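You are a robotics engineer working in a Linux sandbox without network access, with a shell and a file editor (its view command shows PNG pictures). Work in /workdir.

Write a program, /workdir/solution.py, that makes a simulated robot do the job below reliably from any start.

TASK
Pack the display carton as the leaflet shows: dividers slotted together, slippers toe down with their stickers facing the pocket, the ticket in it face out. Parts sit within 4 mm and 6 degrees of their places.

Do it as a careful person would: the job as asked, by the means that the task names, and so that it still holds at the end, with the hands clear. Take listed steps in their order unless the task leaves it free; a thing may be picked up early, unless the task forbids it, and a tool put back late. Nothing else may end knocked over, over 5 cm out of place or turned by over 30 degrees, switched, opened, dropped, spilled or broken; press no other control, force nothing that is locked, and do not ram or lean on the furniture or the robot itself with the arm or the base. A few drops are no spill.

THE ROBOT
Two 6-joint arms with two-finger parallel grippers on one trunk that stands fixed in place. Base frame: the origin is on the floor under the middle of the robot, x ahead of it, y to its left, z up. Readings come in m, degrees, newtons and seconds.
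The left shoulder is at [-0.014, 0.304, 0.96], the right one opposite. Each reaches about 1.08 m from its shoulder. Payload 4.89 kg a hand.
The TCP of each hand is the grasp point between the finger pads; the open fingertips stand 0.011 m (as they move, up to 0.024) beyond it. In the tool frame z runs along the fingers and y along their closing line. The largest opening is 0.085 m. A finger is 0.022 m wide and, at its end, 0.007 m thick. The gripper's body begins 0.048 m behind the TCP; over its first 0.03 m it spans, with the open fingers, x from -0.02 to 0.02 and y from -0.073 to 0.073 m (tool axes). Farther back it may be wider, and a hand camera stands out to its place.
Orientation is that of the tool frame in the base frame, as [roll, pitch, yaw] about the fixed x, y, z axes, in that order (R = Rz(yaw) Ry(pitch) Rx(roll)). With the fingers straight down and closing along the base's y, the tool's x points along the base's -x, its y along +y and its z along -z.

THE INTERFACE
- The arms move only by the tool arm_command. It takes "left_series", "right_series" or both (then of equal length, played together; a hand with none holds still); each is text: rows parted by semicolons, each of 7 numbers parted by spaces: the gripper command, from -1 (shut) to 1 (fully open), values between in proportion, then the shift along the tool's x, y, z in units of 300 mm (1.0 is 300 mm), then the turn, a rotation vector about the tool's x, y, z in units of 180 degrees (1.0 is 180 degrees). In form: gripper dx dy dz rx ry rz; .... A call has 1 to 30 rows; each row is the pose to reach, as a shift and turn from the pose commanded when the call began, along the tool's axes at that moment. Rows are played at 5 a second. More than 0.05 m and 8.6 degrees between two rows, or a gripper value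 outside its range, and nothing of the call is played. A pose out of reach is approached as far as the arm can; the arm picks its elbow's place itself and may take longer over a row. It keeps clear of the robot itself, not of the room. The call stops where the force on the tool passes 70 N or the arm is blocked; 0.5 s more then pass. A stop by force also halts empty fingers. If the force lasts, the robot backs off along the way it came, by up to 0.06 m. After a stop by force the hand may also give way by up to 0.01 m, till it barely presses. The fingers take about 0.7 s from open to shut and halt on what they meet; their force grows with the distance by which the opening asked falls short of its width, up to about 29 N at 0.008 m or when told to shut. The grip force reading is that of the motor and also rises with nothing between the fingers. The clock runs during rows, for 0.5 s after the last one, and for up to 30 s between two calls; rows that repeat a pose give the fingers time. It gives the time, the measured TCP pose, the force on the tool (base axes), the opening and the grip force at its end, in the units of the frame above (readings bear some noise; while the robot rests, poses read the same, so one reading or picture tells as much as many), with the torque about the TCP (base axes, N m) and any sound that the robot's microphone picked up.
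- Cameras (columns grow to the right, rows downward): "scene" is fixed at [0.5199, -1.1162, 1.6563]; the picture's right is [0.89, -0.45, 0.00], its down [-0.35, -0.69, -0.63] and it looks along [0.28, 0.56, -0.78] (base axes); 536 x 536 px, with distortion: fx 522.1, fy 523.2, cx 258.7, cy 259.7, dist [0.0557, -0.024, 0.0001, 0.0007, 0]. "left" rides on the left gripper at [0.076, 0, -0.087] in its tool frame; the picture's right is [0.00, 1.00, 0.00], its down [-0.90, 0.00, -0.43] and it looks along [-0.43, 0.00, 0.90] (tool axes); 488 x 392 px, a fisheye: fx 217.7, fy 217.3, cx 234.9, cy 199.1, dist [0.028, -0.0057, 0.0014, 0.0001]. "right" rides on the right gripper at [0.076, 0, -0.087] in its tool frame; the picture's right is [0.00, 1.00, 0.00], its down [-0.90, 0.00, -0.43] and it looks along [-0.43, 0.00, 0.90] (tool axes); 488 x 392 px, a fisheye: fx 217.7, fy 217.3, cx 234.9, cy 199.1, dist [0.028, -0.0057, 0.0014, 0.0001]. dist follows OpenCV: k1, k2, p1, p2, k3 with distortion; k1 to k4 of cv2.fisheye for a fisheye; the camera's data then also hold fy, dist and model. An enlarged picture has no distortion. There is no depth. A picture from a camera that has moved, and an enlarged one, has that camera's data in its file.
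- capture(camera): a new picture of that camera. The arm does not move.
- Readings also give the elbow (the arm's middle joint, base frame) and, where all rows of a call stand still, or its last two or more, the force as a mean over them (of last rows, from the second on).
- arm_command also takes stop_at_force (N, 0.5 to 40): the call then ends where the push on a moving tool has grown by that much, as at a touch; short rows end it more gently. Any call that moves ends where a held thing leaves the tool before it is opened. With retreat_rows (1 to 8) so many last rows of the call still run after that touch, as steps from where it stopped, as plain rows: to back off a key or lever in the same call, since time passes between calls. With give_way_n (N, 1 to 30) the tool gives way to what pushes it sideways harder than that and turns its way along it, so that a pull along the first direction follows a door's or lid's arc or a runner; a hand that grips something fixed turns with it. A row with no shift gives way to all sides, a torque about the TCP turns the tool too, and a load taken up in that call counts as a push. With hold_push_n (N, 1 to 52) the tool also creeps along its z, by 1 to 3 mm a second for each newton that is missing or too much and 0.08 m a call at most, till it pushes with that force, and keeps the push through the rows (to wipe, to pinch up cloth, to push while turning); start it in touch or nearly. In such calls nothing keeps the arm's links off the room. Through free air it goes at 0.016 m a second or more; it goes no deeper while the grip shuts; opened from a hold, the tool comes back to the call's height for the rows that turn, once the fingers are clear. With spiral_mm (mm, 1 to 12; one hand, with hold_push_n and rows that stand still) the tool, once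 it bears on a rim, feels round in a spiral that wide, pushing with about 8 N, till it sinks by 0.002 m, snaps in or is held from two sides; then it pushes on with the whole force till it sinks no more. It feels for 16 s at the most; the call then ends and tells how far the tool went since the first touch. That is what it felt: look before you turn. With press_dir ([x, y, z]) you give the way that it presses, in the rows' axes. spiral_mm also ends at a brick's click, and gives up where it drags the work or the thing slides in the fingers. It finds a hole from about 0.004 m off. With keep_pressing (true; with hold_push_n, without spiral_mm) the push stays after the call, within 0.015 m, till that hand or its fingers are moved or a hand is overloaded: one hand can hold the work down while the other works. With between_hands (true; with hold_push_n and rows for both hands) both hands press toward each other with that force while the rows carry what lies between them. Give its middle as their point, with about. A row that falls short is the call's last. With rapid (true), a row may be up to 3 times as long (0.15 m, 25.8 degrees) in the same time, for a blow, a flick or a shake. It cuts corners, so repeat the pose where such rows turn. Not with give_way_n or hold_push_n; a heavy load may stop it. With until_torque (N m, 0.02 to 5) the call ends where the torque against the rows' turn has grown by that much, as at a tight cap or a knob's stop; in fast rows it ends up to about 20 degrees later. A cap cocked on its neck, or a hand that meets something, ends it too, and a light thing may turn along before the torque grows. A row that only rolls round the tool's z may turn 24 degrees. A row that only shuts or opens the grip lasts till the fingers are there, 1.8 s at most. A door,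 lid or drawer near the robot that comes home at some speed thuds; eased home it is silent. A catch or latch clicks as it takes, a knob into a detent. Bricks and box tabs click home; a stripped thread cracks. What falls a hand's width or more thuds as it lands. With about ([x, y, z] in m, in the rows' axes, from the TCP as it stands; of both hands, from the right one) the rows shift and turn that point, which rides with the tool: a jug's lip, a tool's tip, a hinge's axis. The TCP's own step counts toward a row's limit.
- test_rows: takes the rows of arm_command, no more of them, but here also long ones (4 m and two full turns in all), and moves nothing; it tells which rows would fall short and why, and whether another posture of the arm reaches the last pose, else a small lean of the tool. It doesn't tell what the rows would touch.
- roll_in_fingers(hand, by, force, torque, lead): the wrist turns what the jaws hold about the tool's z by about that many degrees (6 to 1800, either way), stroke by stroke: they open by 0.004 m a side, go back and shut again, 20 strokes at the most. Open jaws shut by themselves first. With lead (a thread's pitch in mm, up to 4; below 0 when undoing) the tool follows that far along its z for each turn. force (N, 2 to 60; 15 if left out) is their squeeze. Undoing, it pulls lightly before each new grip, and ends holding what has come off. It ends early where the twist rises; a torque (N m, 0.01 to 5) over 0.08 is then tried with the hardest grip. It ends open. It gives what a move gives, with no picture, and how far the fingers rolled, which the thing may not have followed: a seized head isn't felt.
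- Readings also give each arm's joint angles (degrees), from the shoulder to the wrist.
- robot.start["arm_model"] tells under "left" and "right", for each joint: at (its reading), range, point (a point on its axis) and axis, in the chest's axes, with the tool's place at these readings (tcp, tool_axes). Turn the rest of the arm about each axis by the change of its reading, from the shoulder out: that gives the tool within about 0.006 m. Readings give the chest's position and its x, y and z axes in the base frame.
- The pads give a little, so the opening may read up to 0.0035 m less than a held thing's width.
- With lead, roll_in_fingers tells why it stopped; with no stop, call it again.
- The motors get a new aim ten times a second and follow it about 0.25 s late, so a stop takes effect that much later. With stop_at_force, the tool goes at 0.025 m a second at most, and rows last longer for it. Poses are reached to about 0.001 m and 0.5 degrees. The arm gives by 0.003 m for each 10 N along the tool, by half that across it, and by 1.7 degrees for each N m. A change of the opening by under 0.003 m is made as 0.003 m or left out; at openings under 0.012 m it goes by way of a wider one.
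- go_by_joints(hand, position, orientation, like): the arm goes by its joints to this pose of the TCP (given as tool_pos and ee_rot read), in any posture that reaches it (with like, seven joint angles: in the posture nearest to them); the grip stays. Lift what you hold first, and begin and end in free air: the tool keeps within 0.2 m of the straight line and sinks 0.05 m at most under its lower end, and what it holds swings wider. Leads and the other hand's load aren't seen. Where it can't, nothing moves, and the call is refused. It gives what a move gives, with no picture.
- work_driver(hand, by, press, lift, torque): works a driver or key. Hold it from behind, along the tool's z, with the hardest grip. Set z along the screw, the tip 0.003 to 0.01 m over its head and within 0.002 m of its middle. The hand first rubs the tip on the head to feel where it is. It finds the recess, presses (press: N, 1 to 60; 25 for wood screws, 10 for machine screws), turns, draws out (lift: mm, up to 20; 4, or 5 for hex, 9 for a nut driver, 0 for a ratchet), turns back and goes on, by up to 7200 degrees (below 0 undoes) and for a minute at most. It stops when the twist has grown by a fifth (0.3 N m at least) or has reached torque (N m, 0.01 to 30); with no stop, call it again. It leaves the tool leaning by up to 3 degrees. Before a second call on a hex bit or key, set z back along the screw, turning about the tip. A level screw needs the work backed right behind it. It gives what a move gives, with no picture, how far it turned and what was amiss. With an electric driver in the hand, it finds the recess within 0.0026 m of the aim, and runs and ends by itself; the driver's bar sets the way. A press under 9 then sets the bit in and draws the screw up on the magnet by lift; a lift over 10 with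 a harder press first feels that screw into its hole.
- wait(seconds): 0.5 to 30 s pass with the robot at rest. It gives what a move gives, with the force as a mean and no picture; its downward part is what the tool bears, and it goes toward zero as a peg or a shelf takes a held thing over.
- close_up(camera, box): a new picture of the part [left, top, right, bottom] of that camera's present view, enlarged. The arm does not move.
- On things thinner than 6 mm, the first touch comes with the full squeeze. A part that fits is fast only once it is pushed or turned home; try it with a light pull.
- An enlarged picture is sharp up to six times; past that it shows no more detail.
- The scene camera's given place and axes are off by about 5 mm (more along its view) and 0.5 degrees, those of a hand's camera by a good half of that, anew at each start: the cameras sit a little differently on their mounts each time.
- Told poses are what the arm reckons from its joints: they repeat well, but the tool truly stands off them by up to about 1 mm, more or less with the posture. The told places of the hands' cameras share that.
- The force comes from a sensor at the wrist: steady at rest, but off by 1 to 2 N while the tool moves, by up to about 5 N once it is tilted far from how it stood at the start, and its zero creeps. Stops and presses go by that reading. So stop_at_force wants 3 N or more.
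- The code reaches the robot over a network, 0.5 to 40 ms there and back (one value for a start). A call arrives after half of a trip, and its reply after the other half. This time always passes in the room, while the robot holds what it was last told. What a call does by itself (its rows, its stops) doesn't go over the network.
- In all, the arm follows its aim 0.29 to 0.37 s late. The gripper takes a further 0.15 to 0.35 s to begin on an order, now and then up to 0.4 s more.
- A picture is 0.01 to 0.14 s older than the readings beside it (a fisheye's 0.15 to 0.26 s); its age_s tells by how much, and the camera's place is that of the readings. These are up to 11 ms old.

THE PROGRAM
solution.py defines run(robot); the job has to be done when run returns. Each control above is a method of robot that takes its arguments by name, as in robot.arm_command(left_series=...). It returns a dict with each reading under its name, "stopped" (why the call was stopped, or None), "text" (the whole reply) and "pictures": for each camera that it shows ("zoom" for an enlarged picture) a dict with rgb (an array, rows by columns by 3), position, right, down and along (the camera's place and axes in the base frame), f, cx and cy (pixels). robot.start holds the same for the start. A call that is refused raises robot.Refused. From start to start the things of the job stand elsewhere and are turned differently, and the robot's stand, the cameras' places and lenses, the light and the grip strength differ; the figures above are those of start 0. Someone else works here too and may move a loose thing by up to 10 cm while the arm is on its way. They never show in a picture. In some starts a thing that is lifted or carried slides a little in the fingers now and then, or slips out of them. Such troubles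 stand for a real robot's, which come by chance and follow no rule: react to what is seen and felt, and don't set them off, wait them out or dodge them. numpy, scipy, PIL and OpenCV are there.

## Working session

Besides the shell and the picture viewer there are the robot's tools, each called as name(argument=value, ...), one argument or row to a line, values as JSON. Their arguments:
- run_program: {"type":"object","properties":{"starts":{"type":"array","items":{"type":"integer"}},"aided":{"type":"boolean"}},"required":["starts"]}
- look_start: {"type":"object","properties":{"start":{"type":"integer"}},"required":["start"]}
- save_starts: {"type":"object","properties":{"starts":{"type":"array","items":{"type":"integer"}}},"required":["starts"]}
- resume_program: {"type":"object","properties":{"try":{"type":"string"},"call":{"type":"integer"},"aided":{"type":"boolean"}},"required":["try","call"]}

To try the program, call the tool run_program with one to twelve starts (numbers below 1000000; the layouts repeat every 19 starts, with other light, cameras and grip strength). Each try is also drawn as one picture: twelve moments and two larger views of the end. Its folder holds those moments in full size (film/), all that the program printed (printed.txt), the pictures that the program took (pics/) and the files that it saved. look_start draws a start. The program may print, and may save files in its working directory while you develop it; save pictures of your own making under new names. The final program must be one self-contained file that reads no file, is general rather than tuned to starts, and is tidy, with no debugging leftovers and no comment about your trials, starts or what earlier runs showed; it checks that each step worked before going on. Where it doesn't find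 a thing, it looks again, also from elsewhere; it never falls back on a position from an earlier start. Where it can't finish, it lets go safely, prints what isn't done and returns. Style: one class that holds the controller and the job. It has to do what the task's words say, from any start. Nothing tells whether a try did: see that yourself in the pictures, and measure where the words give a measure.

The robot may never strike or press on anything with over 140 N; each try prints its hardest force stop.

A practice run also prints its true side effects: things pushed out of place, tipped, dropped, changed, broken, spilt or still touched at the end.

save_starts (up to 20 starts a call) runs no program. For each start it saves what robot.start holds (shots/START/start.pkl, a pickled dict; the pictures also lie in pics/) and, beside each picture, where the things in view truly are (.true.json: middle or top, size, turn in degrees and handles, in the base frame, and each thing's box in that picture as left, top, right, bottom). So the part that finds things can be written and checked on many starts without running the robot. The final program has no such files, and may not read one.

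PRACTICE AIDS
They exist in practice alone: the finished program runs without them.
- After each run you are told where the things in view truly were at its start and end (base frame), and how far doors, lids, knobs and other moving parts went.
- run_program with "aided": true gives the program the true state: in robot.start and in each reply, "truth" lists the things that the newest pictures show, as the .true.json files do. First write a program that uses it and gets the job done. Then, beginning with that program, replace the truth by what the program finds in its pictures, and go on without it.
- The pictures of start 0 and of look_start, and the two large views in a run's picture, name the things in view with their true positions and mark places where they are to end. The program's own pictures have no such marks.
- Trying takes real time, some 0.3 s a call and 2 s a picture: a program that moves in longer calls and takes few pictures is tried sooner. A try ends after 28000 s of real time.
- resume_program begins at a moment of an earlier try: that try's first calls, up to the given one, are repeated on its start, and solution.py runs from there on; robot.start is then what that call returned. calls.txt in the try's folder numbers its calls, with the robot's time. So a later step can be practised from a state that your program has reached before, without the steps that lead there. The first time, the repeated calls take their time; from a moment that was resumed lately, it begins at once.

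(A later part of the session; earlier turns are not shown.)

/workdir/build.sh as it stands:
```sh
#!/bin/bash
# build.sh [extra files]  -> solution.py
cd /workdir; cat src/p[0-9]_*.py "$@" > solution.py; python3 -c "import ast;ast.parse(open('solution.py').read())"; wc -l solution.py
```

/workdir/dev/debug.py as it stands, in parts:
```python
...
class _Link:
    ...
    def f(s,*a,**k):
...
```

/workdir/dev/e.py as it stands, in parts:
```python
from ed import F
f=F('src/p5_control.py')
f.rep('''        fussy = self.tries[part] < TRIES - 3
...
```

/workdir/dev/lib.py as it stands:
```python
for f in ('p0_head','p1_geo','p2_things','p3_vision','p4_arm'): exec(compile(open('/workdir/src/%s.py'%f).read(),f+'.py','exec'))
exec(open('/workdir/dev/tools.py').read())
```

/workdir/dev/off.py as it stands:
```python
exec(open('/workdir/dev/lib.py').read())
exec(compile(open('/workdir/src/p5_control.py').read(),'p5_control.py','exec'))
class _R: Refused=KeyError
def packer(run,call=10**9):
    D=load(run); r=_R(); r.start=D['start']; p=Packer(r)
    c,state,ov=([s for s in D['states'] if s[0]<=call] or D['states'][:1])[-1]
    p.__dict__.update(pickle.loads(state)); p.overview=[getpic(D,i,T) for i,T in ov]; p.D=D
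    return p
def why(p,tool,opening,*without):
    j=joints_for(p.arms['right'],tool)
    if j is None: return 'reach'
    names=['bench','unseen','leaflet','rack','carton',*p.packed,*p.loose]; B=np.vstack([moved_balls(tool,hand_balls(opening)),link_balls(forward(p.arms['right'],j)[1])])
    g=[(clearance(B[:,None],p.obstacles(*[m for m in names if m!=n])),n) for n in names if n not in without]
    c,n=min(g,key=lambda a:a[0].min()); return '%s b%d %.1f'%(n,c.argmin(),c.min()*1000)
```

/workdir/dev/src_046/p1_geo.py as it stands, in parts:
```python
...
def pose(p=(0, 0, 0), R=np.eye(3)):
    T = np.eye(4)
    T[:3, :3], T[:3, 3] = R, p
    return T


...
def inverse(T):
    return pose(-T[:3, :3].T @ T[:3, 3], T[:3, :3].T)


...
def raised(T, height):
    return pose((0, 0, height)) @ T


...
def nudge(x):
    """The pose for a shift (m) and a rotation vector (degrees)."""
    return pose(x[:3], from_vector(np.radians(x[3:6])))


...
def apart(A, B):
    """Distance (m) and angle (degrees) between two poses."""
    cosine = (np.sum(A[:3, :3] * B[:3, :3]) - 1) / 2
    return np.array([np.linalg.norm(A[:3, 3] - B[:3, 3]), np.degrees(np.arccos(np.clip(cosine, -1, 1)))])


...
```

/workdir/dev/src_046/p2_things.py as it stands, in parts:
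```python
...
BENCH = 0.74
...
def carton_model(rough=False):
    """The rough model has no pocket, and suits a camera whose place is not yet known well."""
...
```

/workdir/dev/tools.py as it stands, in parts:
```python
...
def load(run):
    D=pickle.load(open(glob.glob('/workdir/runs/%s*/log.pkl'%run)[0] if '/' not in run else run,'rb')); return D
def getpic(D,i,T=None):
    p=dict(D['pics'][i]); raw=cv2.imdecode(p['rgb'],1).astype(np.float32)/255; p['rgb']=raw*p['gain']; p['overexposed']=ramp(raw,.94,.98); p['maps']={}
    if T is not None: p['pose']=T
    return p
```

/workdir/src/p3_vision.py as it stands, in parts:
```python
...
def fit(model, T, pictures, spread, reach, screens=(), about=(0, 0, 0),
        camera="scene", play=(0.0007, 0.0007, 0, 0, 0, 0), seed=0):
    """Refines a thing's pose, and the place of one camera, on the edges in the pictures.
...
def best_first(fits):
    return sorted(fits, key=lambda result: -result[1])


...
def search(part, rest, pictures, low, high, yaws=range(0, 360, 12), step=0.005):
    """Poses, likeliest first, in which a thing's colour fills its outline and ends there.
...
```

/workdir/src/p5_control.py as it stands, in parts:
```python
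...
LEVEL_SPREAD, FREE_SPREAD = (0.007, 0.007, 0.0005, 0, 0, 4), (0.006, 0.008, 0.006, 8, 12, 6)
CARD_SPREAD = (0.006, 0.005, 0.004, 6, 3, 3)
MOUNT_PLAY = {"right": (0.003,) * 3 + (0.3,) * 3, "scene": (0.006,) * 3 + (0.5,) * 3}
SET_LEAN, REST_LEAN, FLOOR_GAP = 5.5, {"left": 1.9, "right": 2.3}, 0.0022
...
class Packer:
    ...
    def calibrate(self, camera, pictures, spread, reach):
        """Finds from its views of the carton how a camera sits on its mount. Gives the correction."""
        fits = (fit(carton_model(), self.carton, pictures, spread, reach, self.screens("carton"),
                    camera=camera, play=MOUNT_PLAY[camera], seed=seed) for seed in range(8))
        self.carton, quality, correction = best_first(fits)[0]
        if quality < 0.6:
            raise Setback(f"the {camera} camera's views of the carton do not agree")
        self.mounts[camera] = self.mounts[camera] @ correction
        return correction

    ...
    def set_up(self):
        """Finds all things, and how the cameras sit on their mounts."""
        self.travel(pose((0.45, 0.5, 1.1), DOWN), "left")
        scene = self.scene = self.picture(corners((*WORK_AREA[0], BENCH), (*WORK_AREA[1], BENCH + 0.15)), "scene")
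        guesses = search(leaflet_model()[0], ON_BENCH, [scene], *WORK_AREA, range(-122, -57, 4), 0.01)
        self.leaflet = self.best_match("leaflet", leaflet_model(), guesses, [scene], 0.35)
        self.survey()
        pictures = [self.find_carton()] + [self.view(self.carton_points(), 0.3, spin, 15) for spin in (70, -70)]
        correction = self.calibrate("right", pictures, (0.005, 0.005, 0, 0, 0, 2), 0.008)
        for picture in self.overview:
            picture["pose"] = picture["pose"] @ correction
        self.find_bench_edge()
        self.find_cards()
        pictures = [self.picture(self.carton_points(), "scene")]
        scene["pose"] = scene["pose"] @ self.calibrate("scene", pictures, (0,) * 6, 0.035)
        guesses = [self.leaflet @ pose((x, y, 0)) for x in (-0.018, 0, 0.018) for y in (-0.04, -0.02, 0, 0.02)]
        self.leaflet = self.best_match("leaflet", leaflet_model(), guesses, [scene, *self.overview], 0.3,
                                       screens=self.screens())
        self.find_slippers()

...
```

```bash
cd /workdir && ls runs/047_start68 runs/047_start68/film | head -40; ls runs/047_start68/pics | tail -3; tail -3 runs/047_start68/calls.txt | cut -c1-200; python3 dev/sum.py 047 2>&1 | tail -12; python3 dev/fin.py 047 | tail -2
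```

```text
runs/047_start68:
calls.txt
film
film.png
log.pkl
out.txt
pics
printed.txt
solution.py

runs/047_start68/film:
00_0s.png
01_28s.png
02_74s.png
03_101s.png
04_126s.png
05_158s.png
06_224s.png
07_286s.png
08_359s.png
09_445s.png
10_582s.png
11_714s.png
412_zoom.png
413_zoom.json
413_zoom.png
366 709.0 s close_up
367 709.0 s close_up
368 713.5 s arm_command
== 047_start68 709 c367 empty_hand
   c96 lay_down Lg the held thing left the tool
   c233 approach_slipper Rp it is not where it was
   c322 Lp [ 3.7 -1.4 -0. 0.5 2.1 0.4] q 0.98 f324
   c322 Ly [ 4.6 -0.4 -0. 0.1 2.9 -0.1] q 0.82 f325
calibrate median 0.87 0.45@68:33 0.47@68:34 0.50@68:32 0.52@68:31 0.54@68:30
carton_seen median 0.93 0.76@68:210 0.81@68:272 0.87@68:241 0.88@68:330 0.89@68:248
measure_held median 0.82 0.62@68:187 0.64@68:199 0.68@68:193 0.68@68:205 0.74@68:186
sits_well median 0.84 0.09@68:212 0.09@68:213 0.09@68:214 0.10@68:215 0.10@68:216
see_again median 0.97 0.22@68:271 0.85@68:218 0.90@68:221 0.92@68:223 0.92@68:287
first placements 8 mean [ 1.4 -0.4  0.   0.1 -2.1  0.2] sd [0.8 0.6 0.  0.3 0.6 0.5] x [0.3 0.7 0.8 1.4 2.1 2.3 2.4]

[2.4 2.6 2.8 2.9 2.9 2.9] 8
```

View /workdir/runs/047_start68/film.png

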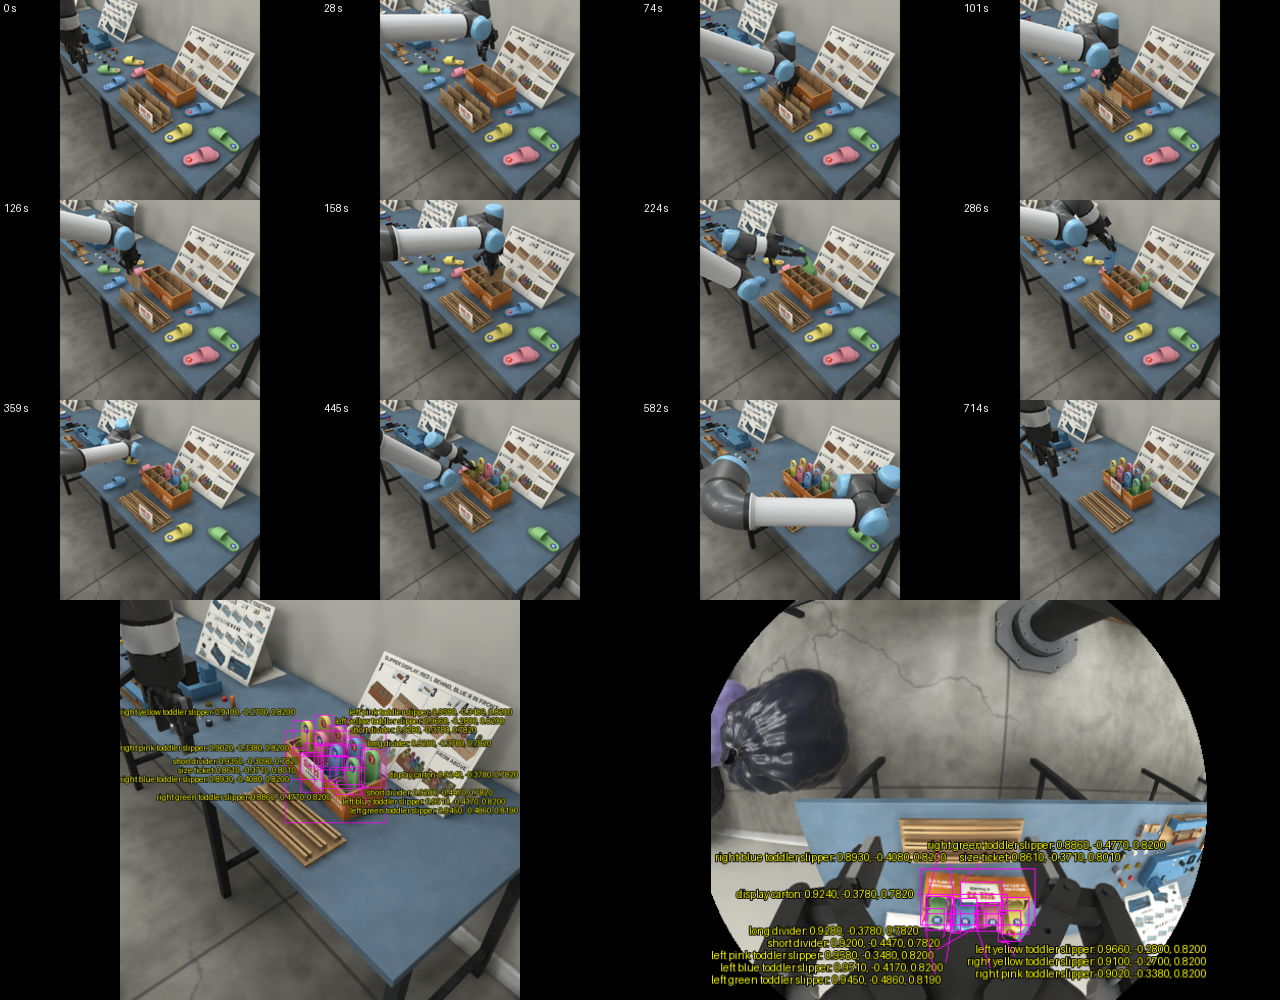

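```bash
cd /workdir && grep -m9 "calibrate" runs/047_start68/out.txt | cut -c10-130; cat > dev/t_cal2.py <<'EOF'
exec(open('/workdir/dev/off.py').read())
from multiprocessing import Pool
PLAY=np.array(MOUNT_PLAY['right']); S=(0.005,0.005,0,0,0,2)
lv=lambda T: raised(T,BENCH-T[2,3])
def seeds(T,ps,reach,n=8,model=None,play=PLAY,S=S): return best_first(fit(model or carton_model(),T,ps,S,reach,camera='right',play=play,seed=k) for k in range(n))[0]
def chain(T,ps,stages):
    C=np.eye(4)
    for rough,reach,n in stages:
        T,q,c=seeds(T,[{**p,'pose':p['pose']@C} for p in ps],reach,n,carton_model(rough)); C=C@c
    return T,q,C
def one(path):
    D=load(path)
    cal=max([f for f in D['fits'] if f['name']=='calibrate' and len(f['pics'])==3],key=lambda f:f['result'][1]); T0,q0,C0=cal['result']
    rng=np.random.default_rng(len(D['pics'])); out=[]
    base=[getpic(D,i) for i in range(7)]
    for k in range(3):
        E=C0 if k==0 else nudge(rng.normal(size=6)*PLAY*1.3)
        ps=[{**p,'pose':p['pose']@C0@inverse(E)} for p in base]
        m=carton_model(rough=True); o=dict(camera='right',play=PLAY)
        a=fit(m,T0@pose((.005,-.005,0)),ps[1:4],LEVEL_SPREAD,.014,**o); b=fit(m,lv(a[0]),ps[4:5],LEVEL_SPREAD,.014,**o); T=lv(b[0])
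        L=[seeds(T,ps[4:],.008),seeds(T,ps[4:],.016),chain(T,ps[4:],[(True,.02,4),(False,.006,4)]),chain(T,ps[4:],[(False,.02,4),(False,.006,4)])]
        out.append([a[1],b[1]]+[x[1]-q0 for x in L]+[apart(x[2],E)[0]*1e3 for x in L]+[np.linalg.norm(E[:3,3])*1e3])
    return out
paths=sorted(glob.glob('/workdir/runs/04[67]*/log.pkl')); paths=[p for p in paths if '046_start68' not in p and 'start61' not in p]+glob.glob('/workdir/runs/044_start5[5-9]/log.pkl')
with Pool(2) as P: A=np.array(sum(P.map(one,paths),[]))
print(len(A),'ov front | dq x4 | dcam x4 | size'); print(A.min(0)); print(A.mean(0)); print(A.max(0)); print((A[:,6:10]>2).sum(0))
EOF
OMP_NUM_THREADS=1 timeout 575 python3 dev/t_cal2.py
```

```text
 calibrate right (0.005, 0.005, 0, 0, 0, 2) 0.008
   fit 29 calibrate q 0.78 [ 2.4 -7.8  0.   0.   0.  -0.2] cam [ -1.3  -0.1 -10.1  -0.1  -0.    0.1] [4, 5, 6]
   fit 30 calibrate q 0.54 [-0.4 -5.2  0.   0.   0.  -0.3] cam [ 2.   1.8 -8.2 -0.1 -0.3  0.1] [4, 5, 6]
   fit 31 calibrate q 0.52 [-0.5 -5.   0.   0.   0.  -0.3] cam [ 0.7  2.1 -8.2 -0.  -0.1  0.1] [4, 5, 6]
   fit 32 calibrate q 0.50 [-0.5 -5.   0.   0.   0.  -0.3] cam [ 0.5  2.  -8.3 -0.1 -0.   0.1] [4, 5, 6]
   fit 33 calibrate q 0.45 [-1.5 -0.4  0.   0.   0.  -0. ] cam [ 2.4  5.4 -5.4 -0.1  0.1  0.1] [4, 5, 6]
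   fit 34 calibrate q 0.47 [-2.5 -0.7  0.   0.   0.   0.2] cam [ 2.8  4.4 -4.4 -0.2  0.1 -0.1] [4, 5, 6]
   fit 35 calibrate q 0.78 [ 2.4 -7.8  0.   0.   0.  -0.2] cam [ -1.3  -0.3 -10.2  -0.2  -0.    0.1] [4, 5, 6]
   fit 36 calibrate q 0.75 [ 3.  -7.5  0.   0.   0.  -0.3] cam [ -1.   -0.9 -10.9  -0.5  -0.1   0.2] [4, 5, 6]
42 ov front | dq x4 | dcam x4 | size
[ 0.63  0.73 -0.23 -0.01 -0.01 -0.01  0.01  0.    0.01  0.04  1.58]
[ 0.72  0.86 -0.    0.01  0.   -0.    0.45  0.37  0.33  0.22  4.92]
[ 0.78  0.97  0.04  0.04  0.02  0.02  4.96  1.66  1.53  0.9  10.19]
[1 0 0 0]
```

```bash
cd /workdir && python3 - <<'EOF'
import glob,re,numpy as np
R,S={},{}
for f in sorted(glob.glob('runs/0[2-9]*/out.txt')):
    for l in open(f):
        m=re.search(r'calibrate q (\S+) \[.*\] cam \[(.*)\] \[(.*)\]',l)
        if m and float(m[1])>.65: (R if ',' in m[3] else S)[f.split('start')[1]]=np.array(m[2].split(),float)
for X in R,S: A=np.array(list(X.values())); print(len(A),A.std(0).round(2),np.abs(A).max(0))
EOF
```

```text
53 [1.57 1.65 3.65 0.17 0.15 0.16] [ 3.5  3.6 10.9  0.5  0.6  0.4]
53 [3.89 2.97 5.25 0.3  0.35 0.32] [10.2  8.9 10.2  0.7  1.1  0.8]
```

```bash
cd /workdir && python3 - <<'EOF'
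p='src/p5_control.py'; s=open(p).read()
def rep(a,b):
    global s
    assert s.count(a)==1,(a,s.count(a)); s=s.replace(a,b)
rep('''MOUNT_PLAY = {"right": (0.003,) * 3 + (0.3,) * 3, "scene": (0.006,) * 3 + (0.5,) * 3}''','''MOUNT_PLAY = {"right": (0.003, 0.003, 0.006, 0.3, 0.3, 0.3), "scene": (0.006, 0.006, 0.008, 0.5, 0.5, 0.5)}''')
rep('''(0.005, 0.005, 0, 0, 0, 2), 0.008)''','''(0.005, 0.005, 0, 0, 0, 1), 0.016)''')
rep('for seed in range(8))','for seed in range(12))')
open(p,'w').write(s)
EOF
sed -i 's/S=(0.005,0.005,0,0,0,2)/S=(0.005,0.005,0,0,0,1)/; s/PLAY\*1.3/PLAY*1.1/' dev/t_cal2.py; OMP_NUM_THREADS=1 timeout 575 python3 dev/t_cal2.py
```

```text
42 ov front | dq x4 | dcam x4 | size
[ 0.63  0.73 -0.17 -0.01 -0.01 -0.01  0.01  0.01  0.02  0.04  1.58]
[ 0.72  0.86  0.    0.    0.   -0.    0.41  0.31  0.31  0.24  5.65]
[ 0.78  0.97  0.03  0.04  0.02  0.02  3.63  1.69  1.56  0.96 13.75]
[1 0 0 0]
```

```bash
cd /workdir && ./build.sh dev/debug.py && awk 'length>120' src/*.py | head
```

```text
1881 solution.py
```

run_program(
  starts=[75,76,77,78,79,80,81,82,83,84,87,88],
  aided=true,
)

```text
start 75: the program ran to its end; ended at 551 s after 275 calls; force stops 0; side effects: none; picture: runs/048_start75/film.png
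truly, at the start (base frame, m): display carton middle [0.895, -0.44, 0.782], turned -91.0 degrees; long divider middle [0.738, -0.47, 0.786], turned -90.0 degrees; size ticket middle [0.648, -0.547, 0.789], turned -90.0 degrees; short divider middle [0.693, -0.393, 0.786], turned -90.0 degrees; short divider middle [0.693, -0.547, 0.786], turned -90.0 degrees; short divider middle [0.648, -0.393, 0.786], turned -90.0 degrees; left yellow toddler slipper middle [0.962, -0.091, 0.766], turned 74.0 degrees; right yellow toddler slipper middle [0.723, -0.695, 0.766], turned -93.0 degrees; left pink toddler slipper middle [0.634, -0.832, 0.766], turned -130.0 degrees; right pink toddler slipper middle [0.884, -0.215, 0.766], turned -107.0 degrees; left blue toddler slipper middle [0.952, -0.73, 0.766], turned -114.0 degrees; right blue toddler slipper middle [0.708, -0.26, 0.766], turned -81.0 degrees; left green toddler slipper middle [0.704, -0.114, 0.766], turned 15.0 degrees; right green toddler slipper middle [0.801, -0.825, 0.766], turned 178.0 degrees; hinge pin middle [0.679, 0.11, 0.757], turned -90.0 degrees; cartridge fuse middle [0.675, 0.184, 0.759], turned -90.0 degrees
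truly, at the end (base frame, m): display carton middle [0.895, -0.438, 0.782], turned -91.0 degrees; long divider middle [0.899, -0.438, 0.782], turned -91.0 degrees; size ticket middle [0.832, -0.438, 0.801], turned -91.0 degrees; short divider middle [0.899, -0.438, 0.782], turned -1.0 degrees; short divider middle [0.9, -0.369, 0.782], turned -1.0 degrees; short divider middle [0.898, -0.507, 0.782], turned -1.0 degrees; left yellow toddler slipper middle [0.928, -0.334, 0.82], turned 89.0 degrees; right yellow toddler slipper middle [0.871, -0.332, 0.82], turned 88.0 degrees; left pink toddler slipper middle [0.928, -0.403, 0.82], turned 89.0 degrees; right pink toddler slipper middle [0.87, -0.401, 0.82], turned 89.0 degrees; left blue toddler slipper middle [0.925, -0.473, 0.82], turned 89.0 degrees; right blue toddler slipper middle [0.869, -0.47, 0.82], turned 89.0 degrees; left green toddler slipper middle [0.925, -0.544, 0.82], turned 89.0 degrees; right green toddler slipper middle [0.867, -0.539, 0.82], turned 89.0 degrees; insulating bar middle [0.74, 0.44, 0.765], turned -90.0 degrees
The carton is packed.

start 76: the program ran to its end; ended at 630 s after 321 calls; force stops 0; side effects: none; picture: runs/048_start76/film.png
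truly, at the start (base frame, m): display carton middle [0.912, -0.486, 0.782], turned -76.0 degrees; long divider middle [0.738, -0.47, 0.786], turned -90.0 degrees; size ticket middle [0.648, -0.547, 0.789], turned -90.0 degrees; short divider middle [0.693, -0.393, 0.786], turned -90.0 degrees; short divider middle [0.693, -0.547, 0.786], turned -90.0 degrees; short divider middle [0.648, -0.393, 0.786], turned -90.0 degrees; left yellow toddler slipper middle [0.995, -0.104, 0.766], turned 106.0 degrees; right yellow toddler slipper middle [0.711, -0.688, 0.766], turned -86.0 degrees; left pink toddler slipper middle [0.696, -0.821, 0.766], turned -77.0 degrees; right pink toddler slipper middle [0.9, -0.258, 0.766], turned 71.0 degrees; left blue toddler slipper middle [0.899, -0.699, 0.766], turned -93.0 degrees; right blue toddler slipper middle [0.724, -0.268, 0.766], turned -91.0 degrees; left green toddler slipper middle [0.724, -0.132, 0.766], turned 70.0 degrees; right green toddler slipper middle [0.911, -0.831, 0.766], turned -58.0 degrees; hinge pin middle [0.679, 0.11, 0.757], turned -90.0 degrees; cartridge fuse middle [0.675, 0.184, 0.759], turned -90.0 degrees
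truly, at the end (base frame, m): display carton middle [0.915, -0.484, 0.782], turned -76.0 degrees; long divider middle [0.919, -0.483, 0.782], turned -76.0 degrees; size ticket middle [0.854, -0.499, 0.801], turned -76.0 degrees; short divider middle [0.919, -0.482, 0.782], turned 14.0 degrees; short divider middle [0.902, -0.415, 0.782], turned 14.0 degrees; short divider middle [0.936, -0.55, 0.782], turned 14.0 degrees; left yellow toddler slipper middle [0.92, -0.375, 0.82], turned 104.0 degrees; right yellow toddler slipper middle [0.863, -0.388, 0.82], turned 104.0 degrees; left pink toddler slipper middle [0.936, -0.443, 0.82], turned 104.0 degrees; right pink toddler slipper middle [0.879, -0.455, 0.82], turned 104.0 degrees; left blue toddler slipper middle [0.954, -0.511, 0.82], turned 104.0 degrees; right blue toddler slipper middle [0.897, -0.522, 0.82], turned 104.0 degrees; left green toddler slipper middle [0.971, -0.578, 0.82], turned 104.0 degrees; right green toddler slipper middle [0.914, -0.591, 0.82], turned 104.0 degrees; insulating bar middle [0.74, 0.44, 0.765], turned -90.0 degrees
The carton is packed.

start 77: the program ran to its end; ended at 641 s after 333 calls; force stops 0; side effects: none; picture: runs/048_start77/film.png
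truly, at the start (base frame, m): display carton middle [0.899, -0.427, 0.782], turned -79.0 degrees; long divider middle [0.738, -0.42, 0.786], turned -90.0 degrees; size ticket middle [0.648, -0.497, 0.789], turned -90.0 degrees; short divider middle [0.693, -0.343, 0.786], turned -90.0 degrees; short divider middle [0.693, -0.497, 0.786], turned -90.0 degrees; short divider middle [0.648, -0.343, 0.786], turned -90.0 degrees; left yellow toddler slipper middle [1.015, -0.041, 0.766], turned -149.0 degrees; right yellow toddler slipper middle [0.708, -0.653, 0.766], turned -91.0 degrees; left pink toddler slipper middle [0.783, -0.775, 0.766], turned -133.0 degrees; right pink toddler slipper middle [0.922, -0.199, 0.766], turned -91.0 degrees; left blue toddler slipper middle [0.882, -0.636, 0.766], turned -93.0 degrees; right blue toddler slipper middle [0.708, -0.173, 0.766], turned 45.0 degrees; left green toddler slipper middle [0.755, 0.023, 0.766], turned -61.0 degrees; right green toddler slipper middle [0.998, -0.751, 0.766], turned 89.0 degrees; hinge pin middle [0.679, 0.16, 0.757], turned -90.0 degrees; timer knob middle [0.77, 0.12, 0.749], turned -90.0 degrees
truly, at the end (base frame, m): display carton middle [0.899, -0.427, 0.782], turned -79.0 degrees; long divider middle [0.903, -0.426, 0.782], turned -79.0 degrees; size ticket middle [0.838, -0.439, 0.801], turned -79.0 degrees; short divider middle [0.903, -0.426, 0.782], turned 11.0 degrees; short divider middle [0.889, -0.359, 0.782], turned 10.0 degrees; short divider middle [0.916, -0.494, 0.782], turned 10.0 degrees; left yellow toddler slipper middle [0.91, -0.322, 0.819], turned 102.0 degrees; right yellow toddler slipper middle [0.853, -0.329, 0.82], turned 101.0 degrees; left pink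 toddler slipper middle [0.924, -0.389, 0.82], turned 101.0 degrees; right pink toddler slipper middle [0.866, -0.396, 0.82], turned 101.0 degrees; left blue toddler slipper middle [0.936, -0.457, 0.82], turned 103.0 degrees; right blue toddler slipper middle [0.879, -0.465, 0.82], turned 101.0 degrees; left green toddler slipper middle [0.95, -0.525, 0.819], turned 101.0 degrees; right green toddler slipper middle [0.893, -0.533, 0.82], turned 101.0 degrees; insulating bar middle [0.74, 0.49, 0.765], turned -90.0 degrees
The carton is packed.

start 78: the program ran to its end; ended at 678 s after 345 calls; force stops 0; side effects: none; picture: runs/048_start78/film.png
truly, at the start (base frame, m): display carton middle [0.905, -0.449, 0.782], turned -90.0 degrees; long divider middle [0.738, -0.42, 0.786], turned -90.0 degrees; size ticket middle [0.648, -0.497, 0.789], turned -90.0 degrees; short divider middle [0.693, -0.343, 0.786], turned -90.0 degrees; short divider middle [0.693, -0.497, 0.786], turned -90.0 degrees; short divider middle [0.648, -0.343, 0.786], turned -90.0 degrees; left yellow toddler slipper middle [0.939, -0.024, 0.766], turned -78.0 degrees; right yellow toddler slipper middle [0.706, -0.645, 0.766], turned -85.0 degrees; left pink toddler slipper middle [0.73, -0.783, 0.766], turned -22.0 degrees; right pink toddler slipper middle [0.937, -0.137, 0.766], turned 84.0 degrees; left blue toddler slipper middle [0.903, -0.661, 0.766], turned -84.0 degrees; right blue toddler slipper middle [0.746, -0.159, 0.766], turned -74.0 degrees; left green toddler slipper middle [0.7, -0.03, 0.766], turned -94.0 degrees; right green toddler slipper middle [1.047, -0.765, 0.766], turned -97.0 degrees; hinge pin middle [0.679, 0.16, 0.757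], turned -90.0 degrees; cartridge fuse middle [0.675, 0.234, 0.759], turned -90.0 degrees
truly, at the end (base frame, m): display carton middle [0.906, -0.448, 0.782], turned -90.0 degrees; long divider middle [0.91, -0.448, 0.782], turned -90.0 degrees; size ticket middle [0.843, -0.447, 0.801], turned -90.0 degrees; short divider middle [0.909, -0.447, 0.782], turned 0.0 degrees; short divider middle [0.91, -0.379, 0.782], turned -1.0 degrees; short divider middle [0.91, -0.516, 0.782], turned -1.0 degrees; left yellow toddler slipper middle [0.938, -0.346, 0.82], turned 89.0 degrees; right yellow toddler slipper middle [0.883, -0.343, 0.82], turned 90.0 degrees; left pink toddler slipper middle [0.938, -0.413, 0.82], turned 90.0 degrees; right pink toddler slipper middle [0.879, -0.411, 0.82], turned 89.0 degrees; left blue toddler slipper middle [0.938, -0.484, 0.82], turned 89.0 degrees; right blue toddler slipper middle [0.879, -0.48, 0.82], turned 89.0 degrees; left green toddler slipper middle [0.937, -0.552, 0.82], turned 90.0 degrees; right green toddler slipper middle [0.878, -0.549, 0.82], turned 89.0 degrees; insulating bar middle [0.74, 0.49, 0.765], turned -90.0 degrees
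The carton is packed.

start 79: the program ran to its end; ended at 631 s after 320 calls; force stops 0; side effects: none; picture: runs/048_start79/film.png
truly, at the start (base frame, m): display carton middle [0.868, -0.401, 0.782], turned -92.0 degrees; long divider middle [0.738, -0.42, 0.786], turned -90.0 degrees; size ticket middle [0.648, -0.497, 0.789], turned -90.0 degrees; short divider middle [0.693, -0.343, 0.786], turned -90.0 degrees; short divider middle [0.693, -0.497, 0.786], turned -90.0 degrees; short divider middle [0.648, -0.343, 0.786], turned -90.0 degrees; left yellow toddler slipper middle [0.936, -0.069, 0.766], turned -96.0 degrees; right yellow toddler slipper middle [0.691, -0.652, 0.766], turned -88.0 degrees; left pink toddler slipper middle [0.753, -0.781, 0.766], turned 5.0 degrees; right pink toddler slipper middle [0.94, -0.172, 0.766], turned 96.0 degrees; left blue toddler slipper middle [0.893, -0.635, 0.766], turned -106.0 degrees; right blue toddler slipper middle [0.764, -0.192, 0.766], turned -99.0 degrees; left green toddler slipper middle [0.716, -0.052, 0.766], turned -58.0 degrees; right green toddler slipper middle [1.041, -0.762, 0.766], turned 83.0 degrees; hinge pin middle [0.679, 0.16, 0.757], turned -90.0 degrees; cartridge fuse middle [0.675, 0.234, 0.759], turned -90.0 degrees
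truly, at the end (base frame, m): display carton middle [0.869, -0.398, 0.782], turned -92.0 degrees; long divider middle [0.873, -0.398, 0.782], turned -92.0 degrees; size ticket middle [0.807, -0.396, 0.801], turned -93.0 degrees; short divider middle [0.873, -0.397, 0.782], turned -2.0 degrees; short divider middle [0.876, -0.329, 0.782], turned -3.0 degrees; short divider middle [0.871, -0.467, 0.782], turned -3.0 degrees; left yellow toddler slipper middle [0.904, -0.296, 0.82], turned 87.0 degrees; right yellow toddler slipper middle [0.848, -0.292, 0.82], turned 87.0 degrees; left pink toddler slipper middle [0.902, -0.365, 0.82], turned 88.0 degrees; right pink toddler slipper middle [0.846, -0.36, 0.82], turned 87.0 degrees; left blue toddler slipper middle [0.902, -0.435, 0.82], turned 87.0 degrees; right blue toddler slipper middle [0.841, -0.429, 0.82], turned 88.0 degrees; left green toddler slipper middle [0.897, -0.504, 0.82], turned 87.0 degrees; right green toddler slipper middle [0.84, -0.498, 0.82], turned 87.0 degrees; insulating bar middle [0.74, 0.49, 0.765], turned -90.0 degrees
The carton is packed.

start 80: the program ran to its end; ended at 1353 s after 702 calls; force stops 0; side effects: none; picture: runs/048_start80/film.png
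truly, at the start (base frame, m): display carton middle [0.885, -0.406, 0.782], turned -70.0 degrees; long divider middle [0.738, -0.42, 0.786], turned -90.0 degrees; size ticket middle [0.648, -0.497, 0.789], turned -90.0 degrees; short divider middle [0.693, -0.343, 0.786], turned -90.0 degrees; short divider middle [0.693, -0.497, 0.786], turned -90.0 degrees; short divider middle [0.648, -0.343, 0.786], turned -90.0 degrees; left yellow toddler slipper middle [0.898, -0.059, 0.766], turned -104.0 degrees; right yellow toddler slipper middle [0.715, -0.665, 0.766], turned -97.0 degrees; left pink toddler slipper middle [0.712, -0.781, 0.766], turned -98.0 degrees; right pink toddler slipper middle [0.903, -0.181, 0.766], turned -102.0 degrees; left blue toddler slipper middle [0.908, -0.623, 0.766], turned -94.0 degrees; right blue toddler slipper middle [0.707, -0.196, 0.766], turned -87.0 degrees; left green toddler slipper middle [0.725, -0.064, 0.766], turned 88.0 degrees; right green toddler slipper middle [0.928, -0.758, 0.766], turned 86.0 degrees; hinge pin middle [0.679, 0.16, 0.757], turned -90.0 degrees; cartridge fuse middle [0.675, 0.234, 0.759], turned -90.0 degrees
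truly, at the end (base frame, m): display carton middle [0.894, -0.401, 0.782], turned -72.0 degrees; long divider middle [0.899, -0.4, 0.782], turned -72.0 degrees; size ticket middle [0.836, -0.421, 0.801], turned -71.0 degrees; short divider middle [0.898, -0.4, 0.782], turned 17.0 degrees; short divider middle [0.877, -0.335, 0.782], turned 18.0 degrees; short divider middle [0.92, -0.466, 0.782], turned 17.0 degrees; left yellow toddler slipper middle [0.894, -0.298, 0.819], turned 109.0 degrees; right yellow toddler slipper middle [0.838, -0.308, 0.821], turned 111.0 degrees; left pink toddler slipper middle [0.916, -0.362, 0.819], turned 107.0 degrees; right pink toddler slipper middle [0.858, -0.377, 0.82], turned 108.0 degrees; left blue toddler slipper middle [0.936, -0.427, 0.82], turned 112.0 degrees; right blue toddler slipper middle [0.881, -0.439, 0.819], turned 107.0 degrees; left green toddler slipper middle [0.958, -0.493, 0.819], turned 108.0 degrees; right green toddler slipper middle [0.902, -0.505, 0.819], turned 107.0 degrees; insulating bar middle [0.74, 0.49, 0.765], turned -90.0 degrees
Not packed: right yellow (the fingers did not get hold of it)

start 81: the program ran to its end; ended at 696 s after 354 calls; force stops 0; side effects: none; picture: runs/048_start81/film.png
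truly, at the start (base frame, m): display carton middle [0.897, -0.443, 0.782], turned 88.0 degrees; long divider middle [0.738, -0.47, 0.786], turned -90.0 degrees; size ticket middle [0.648, -0.547, 0.789], turned -90.0 degrees; short divider middle [0.693, -0.393, 0.786], turned -90.0 degrees; short divider middle [0.693, -0.547, 0.786], turned -90.0 degrees; short divider middle [0.648, -0.393, 0.786], turned -90.0 degrees; left yellow toddler slipper middle [0.987, -0.103, 0.766], turned 94.0 degrees; right yellow toddler slipper middle [0.711, -0.703, 0.766], turned -80.0 degrees; left pink toddler slipper middle [0.679, -0.852, 0.766], turned -70.0 degrees; right pink toddler slipper middle [0.889, -0.224, 0.766], turned -88.0 degrees; left blue toddler slipper middle [0.894, -0.677, 0.766], turned -94.0 degrees; right blue toddler slipper middle [0.692, -0.254, 0.766], turned -99.0 degrees; left green toddler slipper middle [0.676, -0.11, 0.766], turned 28.0 degrees; right green toddler slipper middle [0.99, -0.807, 0.766], turned 82.0 degrees; hinge pin middle [0.679, 0.11, 0.757], turned -90.0 degrees; cartridge fuse middle [0.675, 0.184, 0.759], turned -90.0 degrees
truly, at the end (base frame, m): display carton middle [0.861, -0.412, 0.782], turned -93.0 degrees; long divider middle [0.865, -0.412, 0.782], turned -93.0 degrees; size ticket middle [0.798, -0.409, 0.801], turned -93.0 degrees; short divider middle [0.865, -0.412, 0.782], turned -3.0 degrees; short divider middle [0.868, -0.343, 0.782], turned -3.0 degrees; short divider middle [0.862, -0.481, 0.782], turned -3.0 degrees; left yellow toddler slipper middle [0.897, -0.311, 0.82], turned 87.0 degrees; right yellow toddler slipper middle [0.84, -0.306, 0.82], turned 87.0 degrees; left pink toddler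 slipper middle [0.894, -0.381, 0.82], turned 87.0 degrees; right pink toddler slipper middle [0.837, -0.374, 0.82], turned 87.0 degrees; left blue toddler slipper middle [0.891, -0.45, 0.82], turned 87.0 degrees; right blue toddler slipper middle [0.834, -0.443, 0.82], turned 87.0 degrees; left green toddler slipper middle [0.889, -0.519, 0.82], turned 87.0 degrees; right green toddler slipper middle [0.831, -0.513, 0.82], turned 87.0 degrees; insulating bar middle [0.74, 0.44, 0.765], turned -90.0 degrees
The carton is packed.

start 82: the program ran to its end; ended at 747 s after 392 calls; force stops 0; side effects: none; picture: runs/048_start82/film.png
truly, at the start (base frame, m): display carton middle [0.908, -0.442, 0.782], turned -85.0 degrees; long divider middle [0.738, -0.42, 0.786], turned -90.0 degrees; size ticket middle [0.648, -0.497, 0.789], turned -90.0 degrees; short divider middle [0.693, -0.343, 0.786], turned -90.0 degrees; short divider middle [0.693, -0.497, 0.786], turned -90.0 degrees; short divider middle [0.648, -0.343, 0.786], turned -90.0 degrees; left yellow toddler slipper middle [0.977, -0.03, 0.766], turned -166.0 degrees; right yellow toddler slipper middle [0.672, -0.635, 0.766], turned -90.0 degrees; left pink toddler slipper middle [0.652, -0.774, 0.766], turned 179.0 degrees; right pink toddler slipper middle [0.906, -0.188, 0.766], turned -89.0 degrees; left blue toddler slipper middle [0.782, -0.787, 0.766], turned -67.0 degrees; right blue toddler slipper middle [0.722, -0.197, 0.766], turned -90.0 degrees; left green toddler slipper middle [0.697, -0.055, 0.766], turned -141.0 degrees; right green toddler slipper middle [0.991, -0.718, 0.766], turned -106.0 degrees; hinge pin middle [0.679, 0.16, 0.757], turned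 -90.0 degrees; cartridge fuse middle [0.675, 0.234, 0.759], turned -90.0 degrees
truly, at the end (base frame, m): display carton middle [0.908, -0.442, 0.782], turned -85.0 degrees; long divider middle [0.912, -0.441, 0.782], turned -85.0 degrees; size ticket middle [0.846, -0.447, 0.801], turned -85.0 degrees; short divider middle [0.912, -0.441, 0.782], turned 4.0 degrees; short divider middle [0.906, -0.372, 0.782], turned 4.0 degrees; short divider middle [0.918, -0.51, 0.782], turned 4.0 degrees; left yellow toddler slipper middle [0.931, -0.337, 0.82], turned 94.0 degrees; right yellow toddler slipper middle [0.873, -0.339, 0.82], turned 94.0 degrees; left pink toddler slipper middle [0.937, -0.407, 0.82], turned 94.0 degrees; right pink toddler slipper middle [0.879, -0.408, 0.82], turned 94.0 degrees; left blue toddler slipper middle [0.943, -0.475, 0.82], turned 94.0 degrees; right blue toddler slipper middle [0.885, -0.476, 0.82], turned 95.0 degrees; left green toddler slipper middle [0.948, -0.544, 0.82], turned 95.0 degrees; right green toddler slipper middle [0.891, -0.545, 0.82], turned 94.0 degrees; insulating bar middle [0.74, 0.49, 0.765], turned -90.0 degrees
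The carton is packed.

start 83: the program ran to its end; ended at 687 s after 359 calls; force stops 0; side effects: none; picture: runs/048_start83/film.png
truly, at the start (base frame, m): display carton middle [0.905, -0.43, 0.782], turned -95.0 degrees; long divider middle [0.738, -0.42, 0.786], turned -90.0 degrees; size ticket middle [0.648, -0.497, 0.789], turned -90.0 degrees; short divider middle [0.693, -0.343, 0.786], turned -90.0 degrees; short divider middle [0.693, -0.497, 0.786], turned -90.0 degrees; short divider middle [0.648, -0.343, 0.786], turned -90.0 degrees; left yellow toddler slipper middle [0.966, -0.099, 0.766], turned 94.0 degrees; right yellow toddler slipper middle [0.71, -0.636, 0.766], turned -90.0 degrees; left pink toddler slipper middle [0.741, -0.779, 0.766], turned 56.0 degrees; right pink toddler slipper middle [0.91, -0.223, 0.766], turned -99.0 degrees; left blue toddler slipper middle [0.883, -0.642, 0.766], turned -85.0 degrees; right blue toddler slipper middle [0.716, -0.154, 0.766], turned -116.0 degrees; left green toddler slipper middle [0.728, 0.009, 0.766], turned 163.0 degrees; right green toddler slipper middle [1.062, -0.788, 0.766], turned -159.0 degrees; hinge pin middle [0.68, 0.16, 0.757], turned -90.0 degrees; cartridge fuse middle [0.675, 0.234, 0.759], turned -90.0 degrees
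truly, at the end (base frame, m): display carton middle [0.906, -0.431, 0.782], turned -95.0 degrees; long divider middle [0.91, -0.431, 0.782], turned -95.0 degrees; size ticket middle [0.844, -0.426, 0.801], turned -95.0 degrees; short divider middle [0.911, -0.431, 0.782], turned -6.0 degrees; short divider middle [0.916, -0.362, 0.782], turned -6.0 degrees; short divider middle [0.905, -0.499, 0.782], turned -5.0 degrees; left yellow toddler slipper middle [0.948, -0.332, 0.82], turned 85.0 degrees; right yellow toddler slipper middle [0.89, -0.324, 0.82], turned 84.0 degrees; left pink toddler slipper middle [0.941, -0.4, 0.82], turned 85.0 degrees; right pink toddler slipper middle [0.884, -0.392, 0.82], turned 84.0 degrees; left blue toddler slipper middle [0.936, -0.468, 0.82], turned 85.0 degrees; right blue toddler slipper middle [0.878, -0.461, 0.82], turned 84.0 degrees; left green toddler slipper middle [0.929, -0.539, 0.82], turned 85.0 degrees; right green toddler slipper middle [0.872, -0.53, 0.82], turned 85.0 degrees; insulating bar middle [0.74, 0.49, 0.765], turned -90.0 degrees
The carton is packed.

start 84: the program ran to its end; ended at 779 s after 405 calls; force stops 0; side effects: none; picture: runs/048_start84/film.png
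truly, at the start (base frame, m): display carton middle [0.935, -0.472, 0.782], turned -93.0 degrees; long divider middle [0.788, -0.47, 0.786], turned -90.0 degrees; size ticket middle [0.698, -0.547, 0.789], turned -90.0 degrees; short divider middle [0.743, -0.393, 0.786], turned -90.0 degrees; short divider middle [0.743, -0.547, 0.786], turned -90.0 degrees; short divider middle [0.698, -0.393, 0.786], turned -90.0 degrees; left yellow toddler slipper middle [0.988, -0.096, 0.766], turned 179.0 degrees; right yellow toddler slipper middle [0.709, -0.728, 0.766], turned 7.0 degrees; left pink toddler slipper middle [0.772, -0.872, 0.766], turned -79.0 degrees; right pink toddler slipper middle [0.941, -0.238, 0.766], turned -101.0 degrees; left blue toddler slipper middle [0.945, -0.73, 0.766], turned -109.0 degrees; right blue toddler slipper middle [0.745, -0.244, 0.766], turned -102.0 degrees; left green toddler slipper middle [0.751, -0.084, 0.766], turned -6.0 degrees; right green toddler slipper middle [0.807, -0.713, 0.766], turned -3.0 degrees; hinge pin middle [0.729, 0.11, 0.757], turned -90.0 degrees; cartridge fuse middle [0.725, 0.184, 0.759], turned -90.0 degrees
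truly, at the end (base frame, m): display carton middle [0.936, -0.471, 0.782], turned -93.0 degrees; long divider middle [0.94, -0.471, 0.782], turned -93.0 degrees; size ticket middle [0.873, -0.467, 0.801], turned -93.0 degrees; short divider middle [0.939, -0.47, 0.782], turned -3.0 degrees; short divider middle [0.943, -0.401, 0.782], turned -3.0 degrees; short divider middle [0.936, -0.54, 0.782], turned -4.0 degrees; left yellow toddler slipper middle [0.973, -0.369, 0.82], turned 87.0 degrees; right yellow toddler slipper middle [0.914, -0.364, 0.82], turned 87.0 degrees; left pink toddler slipper middle [0.97, -0.437, 0.82], turned 86.0 degrees; right pink toddler slipper middle [0.912, -0.432, 0.819], turned 87.0 degrees; left blue toddler slipper middle [0.967, -0.509, 0.82], turned 87.0 degrees; right blue toddler slipper middle [0.909, -0.502, 0.82], turned 87.0 degrees; left green toddler slipper middle [0.963, -0.576, 0.82], turned 87.0 degrees; right green toddler slipper middle [0.905, -0.572, 0.82], turned 87.0 degrees
The carton is packed.

start 87: the program ran to its end; ended at 723 s after 369 calls; force stops 0; side effects: none; picture: runs/048_start87/film.png
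truly, at the start (base frame, m): display carton middle [0.949, -0.376, 0.782], turned -94.0 degrees; long divider middle [0.788, -0.42, 0.786], turned -90.0 degrees; size ticket middle [0.698, -0.497, 0.789], turned -90.0 degrees; short divider middle [0.743, -0.343, 0.786], turned -90.0 degrees; short divider middle [0.743, -0.497, 0.786], turned -90.0 degrees; short divider middle [0.698, -0.343, 0.786], turned -90.0 degrees; left yellow toddler slipper middle [0.965, -0.006, 0.766], turned 38.0 degrees; right yellow toddler slipper middle [0.77, -0.648, 0.766], turned -98.0 degrees; left pink toddler slipper middle [0.749, -0.79, 0.766], turned -111.0 degrees; right pink toddler slipper middle [0.933, -0.148, 0.766], turned 76.0 degrees; left blue toddler slipper middle [0.949, -0.602, 0.766], turned -111.0 degrees; right blue toddler slipper middle [0.741, -0.147, 0.766], turned -88.0 degrees; left green toddler slipper middle [0.785, 0.002, 0.766], turned 48.0 degrees; right green toddler slipper middle [0.896, -0.79, 0.766], turned -4.0 degrees; hinge pin middle [0.729, 0.16, 0.757], turned -90.0 degrees; cartridge fuse middle [0.725, 0.234, 0.759], turned -90.0 degrees
truly, at the end (base frame, m): display carton middle [0.919, -0.373, 0.782], turned -95.0 degrees; long divider middle [0.923, -0.373, 0.782], turned -95.0 degrees; size ticket middle [0.857, -0.367, 0.801], turned -95.0 degrees; short divider middle [0.923, -0.373, 0.782], turned -5.0 degrees; short divider middle [0.928, -0.304, 0.782], turned -6.0 degrees; short divider middle [0.918, -0.442, 0.782], turned -6.0 degrees; left yellow toddler slipper middle [0.96, -0.275, 0.82], turned 85.0 degrees; right yellow toddler slipper middle [0.902, -0.266, 0.82], turned 85.0 degrees; left pink toddler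 slipper middle [0.953, -0.343, 0.82], turned 85.0 degrees; right pink toddler slipper middle [0.895, -0.334, 0.82], turned 85.0 degrees; left blue toddler slipper middle [0.947, -0.412, 0.82], turned 86.0 degrees; right blue toddler slipper middle [0.89, -0.404, 0.82], turned 85.0 degrees; left green toddler slipper middle [0.942, -0.481, 0.819], turned 85.0 degrees; right green toddler slipper middle [0.884, -0.473, 0.82], turned 85.0 degrees
The carton is packed.

start 88: the program ran to its end; ended at 660 s after 342 calls; force stops 0; side effects: none; picture: runs/048_start88/film.png
truly, at the start (base frame, m): display carton middle [0.913, -0.453, 0.782], turned -88.0 degrees; long divider middle [0.738, -0.47, 0.786], turned -90.0 degrees; size ticket middle [0.648, -0.547, 0.789], turned -90.0 degrees; short divider middle [0.693, -0.393, 0.786], turned -90.0 degrees; short divider middle [0.693, -0.547, 0.786], turned -90.0 degrees; short divider middle [0.648, -0.393, 0.786], turned -90.0 degrees; left yellow toddler slipper middle [0.933, -0.046, 0.766], turned 27.0 degrees; right yellow toddler slipper middle [0.712, -0.698, 0.766], turned -82.0 degrees; left pink toddler slipper middle [0.681, -0.828, 0.766], turned 48.0 degrees; right pink toddler slipper middle [0.898, -0.258, 0.766], turned 88.0 degrees; left blue toddler slipper middle [0.903, -0.678, 0.766], turned -64.0 degrees; right blue toddler slipper middle [0.691, -0.262, 0.766], turned 78.0 degrees; left green toddler slipper middle [0.786, -0.116, 0.766], turned -22.0 degrees; right green toddler slipper middle [0.902, -0.866, 0.766], turned -20.0 degrees; hinge pin middle [0.68, 0.11, 0.757], turned -90.0 degrees; cartridge fuse middle [0.675, 0.184, 0.759], turned -90.0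 degrees
truly, at the end (base frame, m): display carton middle [0.914, -0.452, 0.782], turned -88.0 degrees; long divider middle [0.918, -0.452, 0.782], turned -88.0 degrees; size ticket middle [0.851, -0.455, 0.801], turned -88.0 degrees; short divider middle [0.917, -0.451, 0.782], turned 2.0 degrees; short divider middle [0.915, -0.383, 0.782], turned 1.0 degrees; short divider middle [0.92, -0.52, 0.782], turned 2.0 degrees; left yellow toddler slipper middle [0.941, -0.349, 0.82], turned 92.0 degrees; right yellow toddler slipper middle [0.884, -0.348, 0.82], turned 92.0 degrees; left pink toddler slipper middle [0.945, -0.416, 0.82], turned 92.0 degrees; right pink toddler slipper middle [0.886, -0.417, 0.82], turned 91.0 degrees; left blue toddler slipper middle [0.948, -0.484, 0.82], turned 92.0 degrees; right blue toddler slipper middle [0.888, -0.485, 0.82], turned 92.0 degrees; left green toddler slipper middle [0.949, -0.556, 0.82], turned 92.0 degrees; right green toddler slipper middle [0.892, -0.554, 0.82], turned 91.0 degrees; insulating bar middle [0.74, 0.44, 0.765], turned -90.0 degrees
The carton is packed.
```

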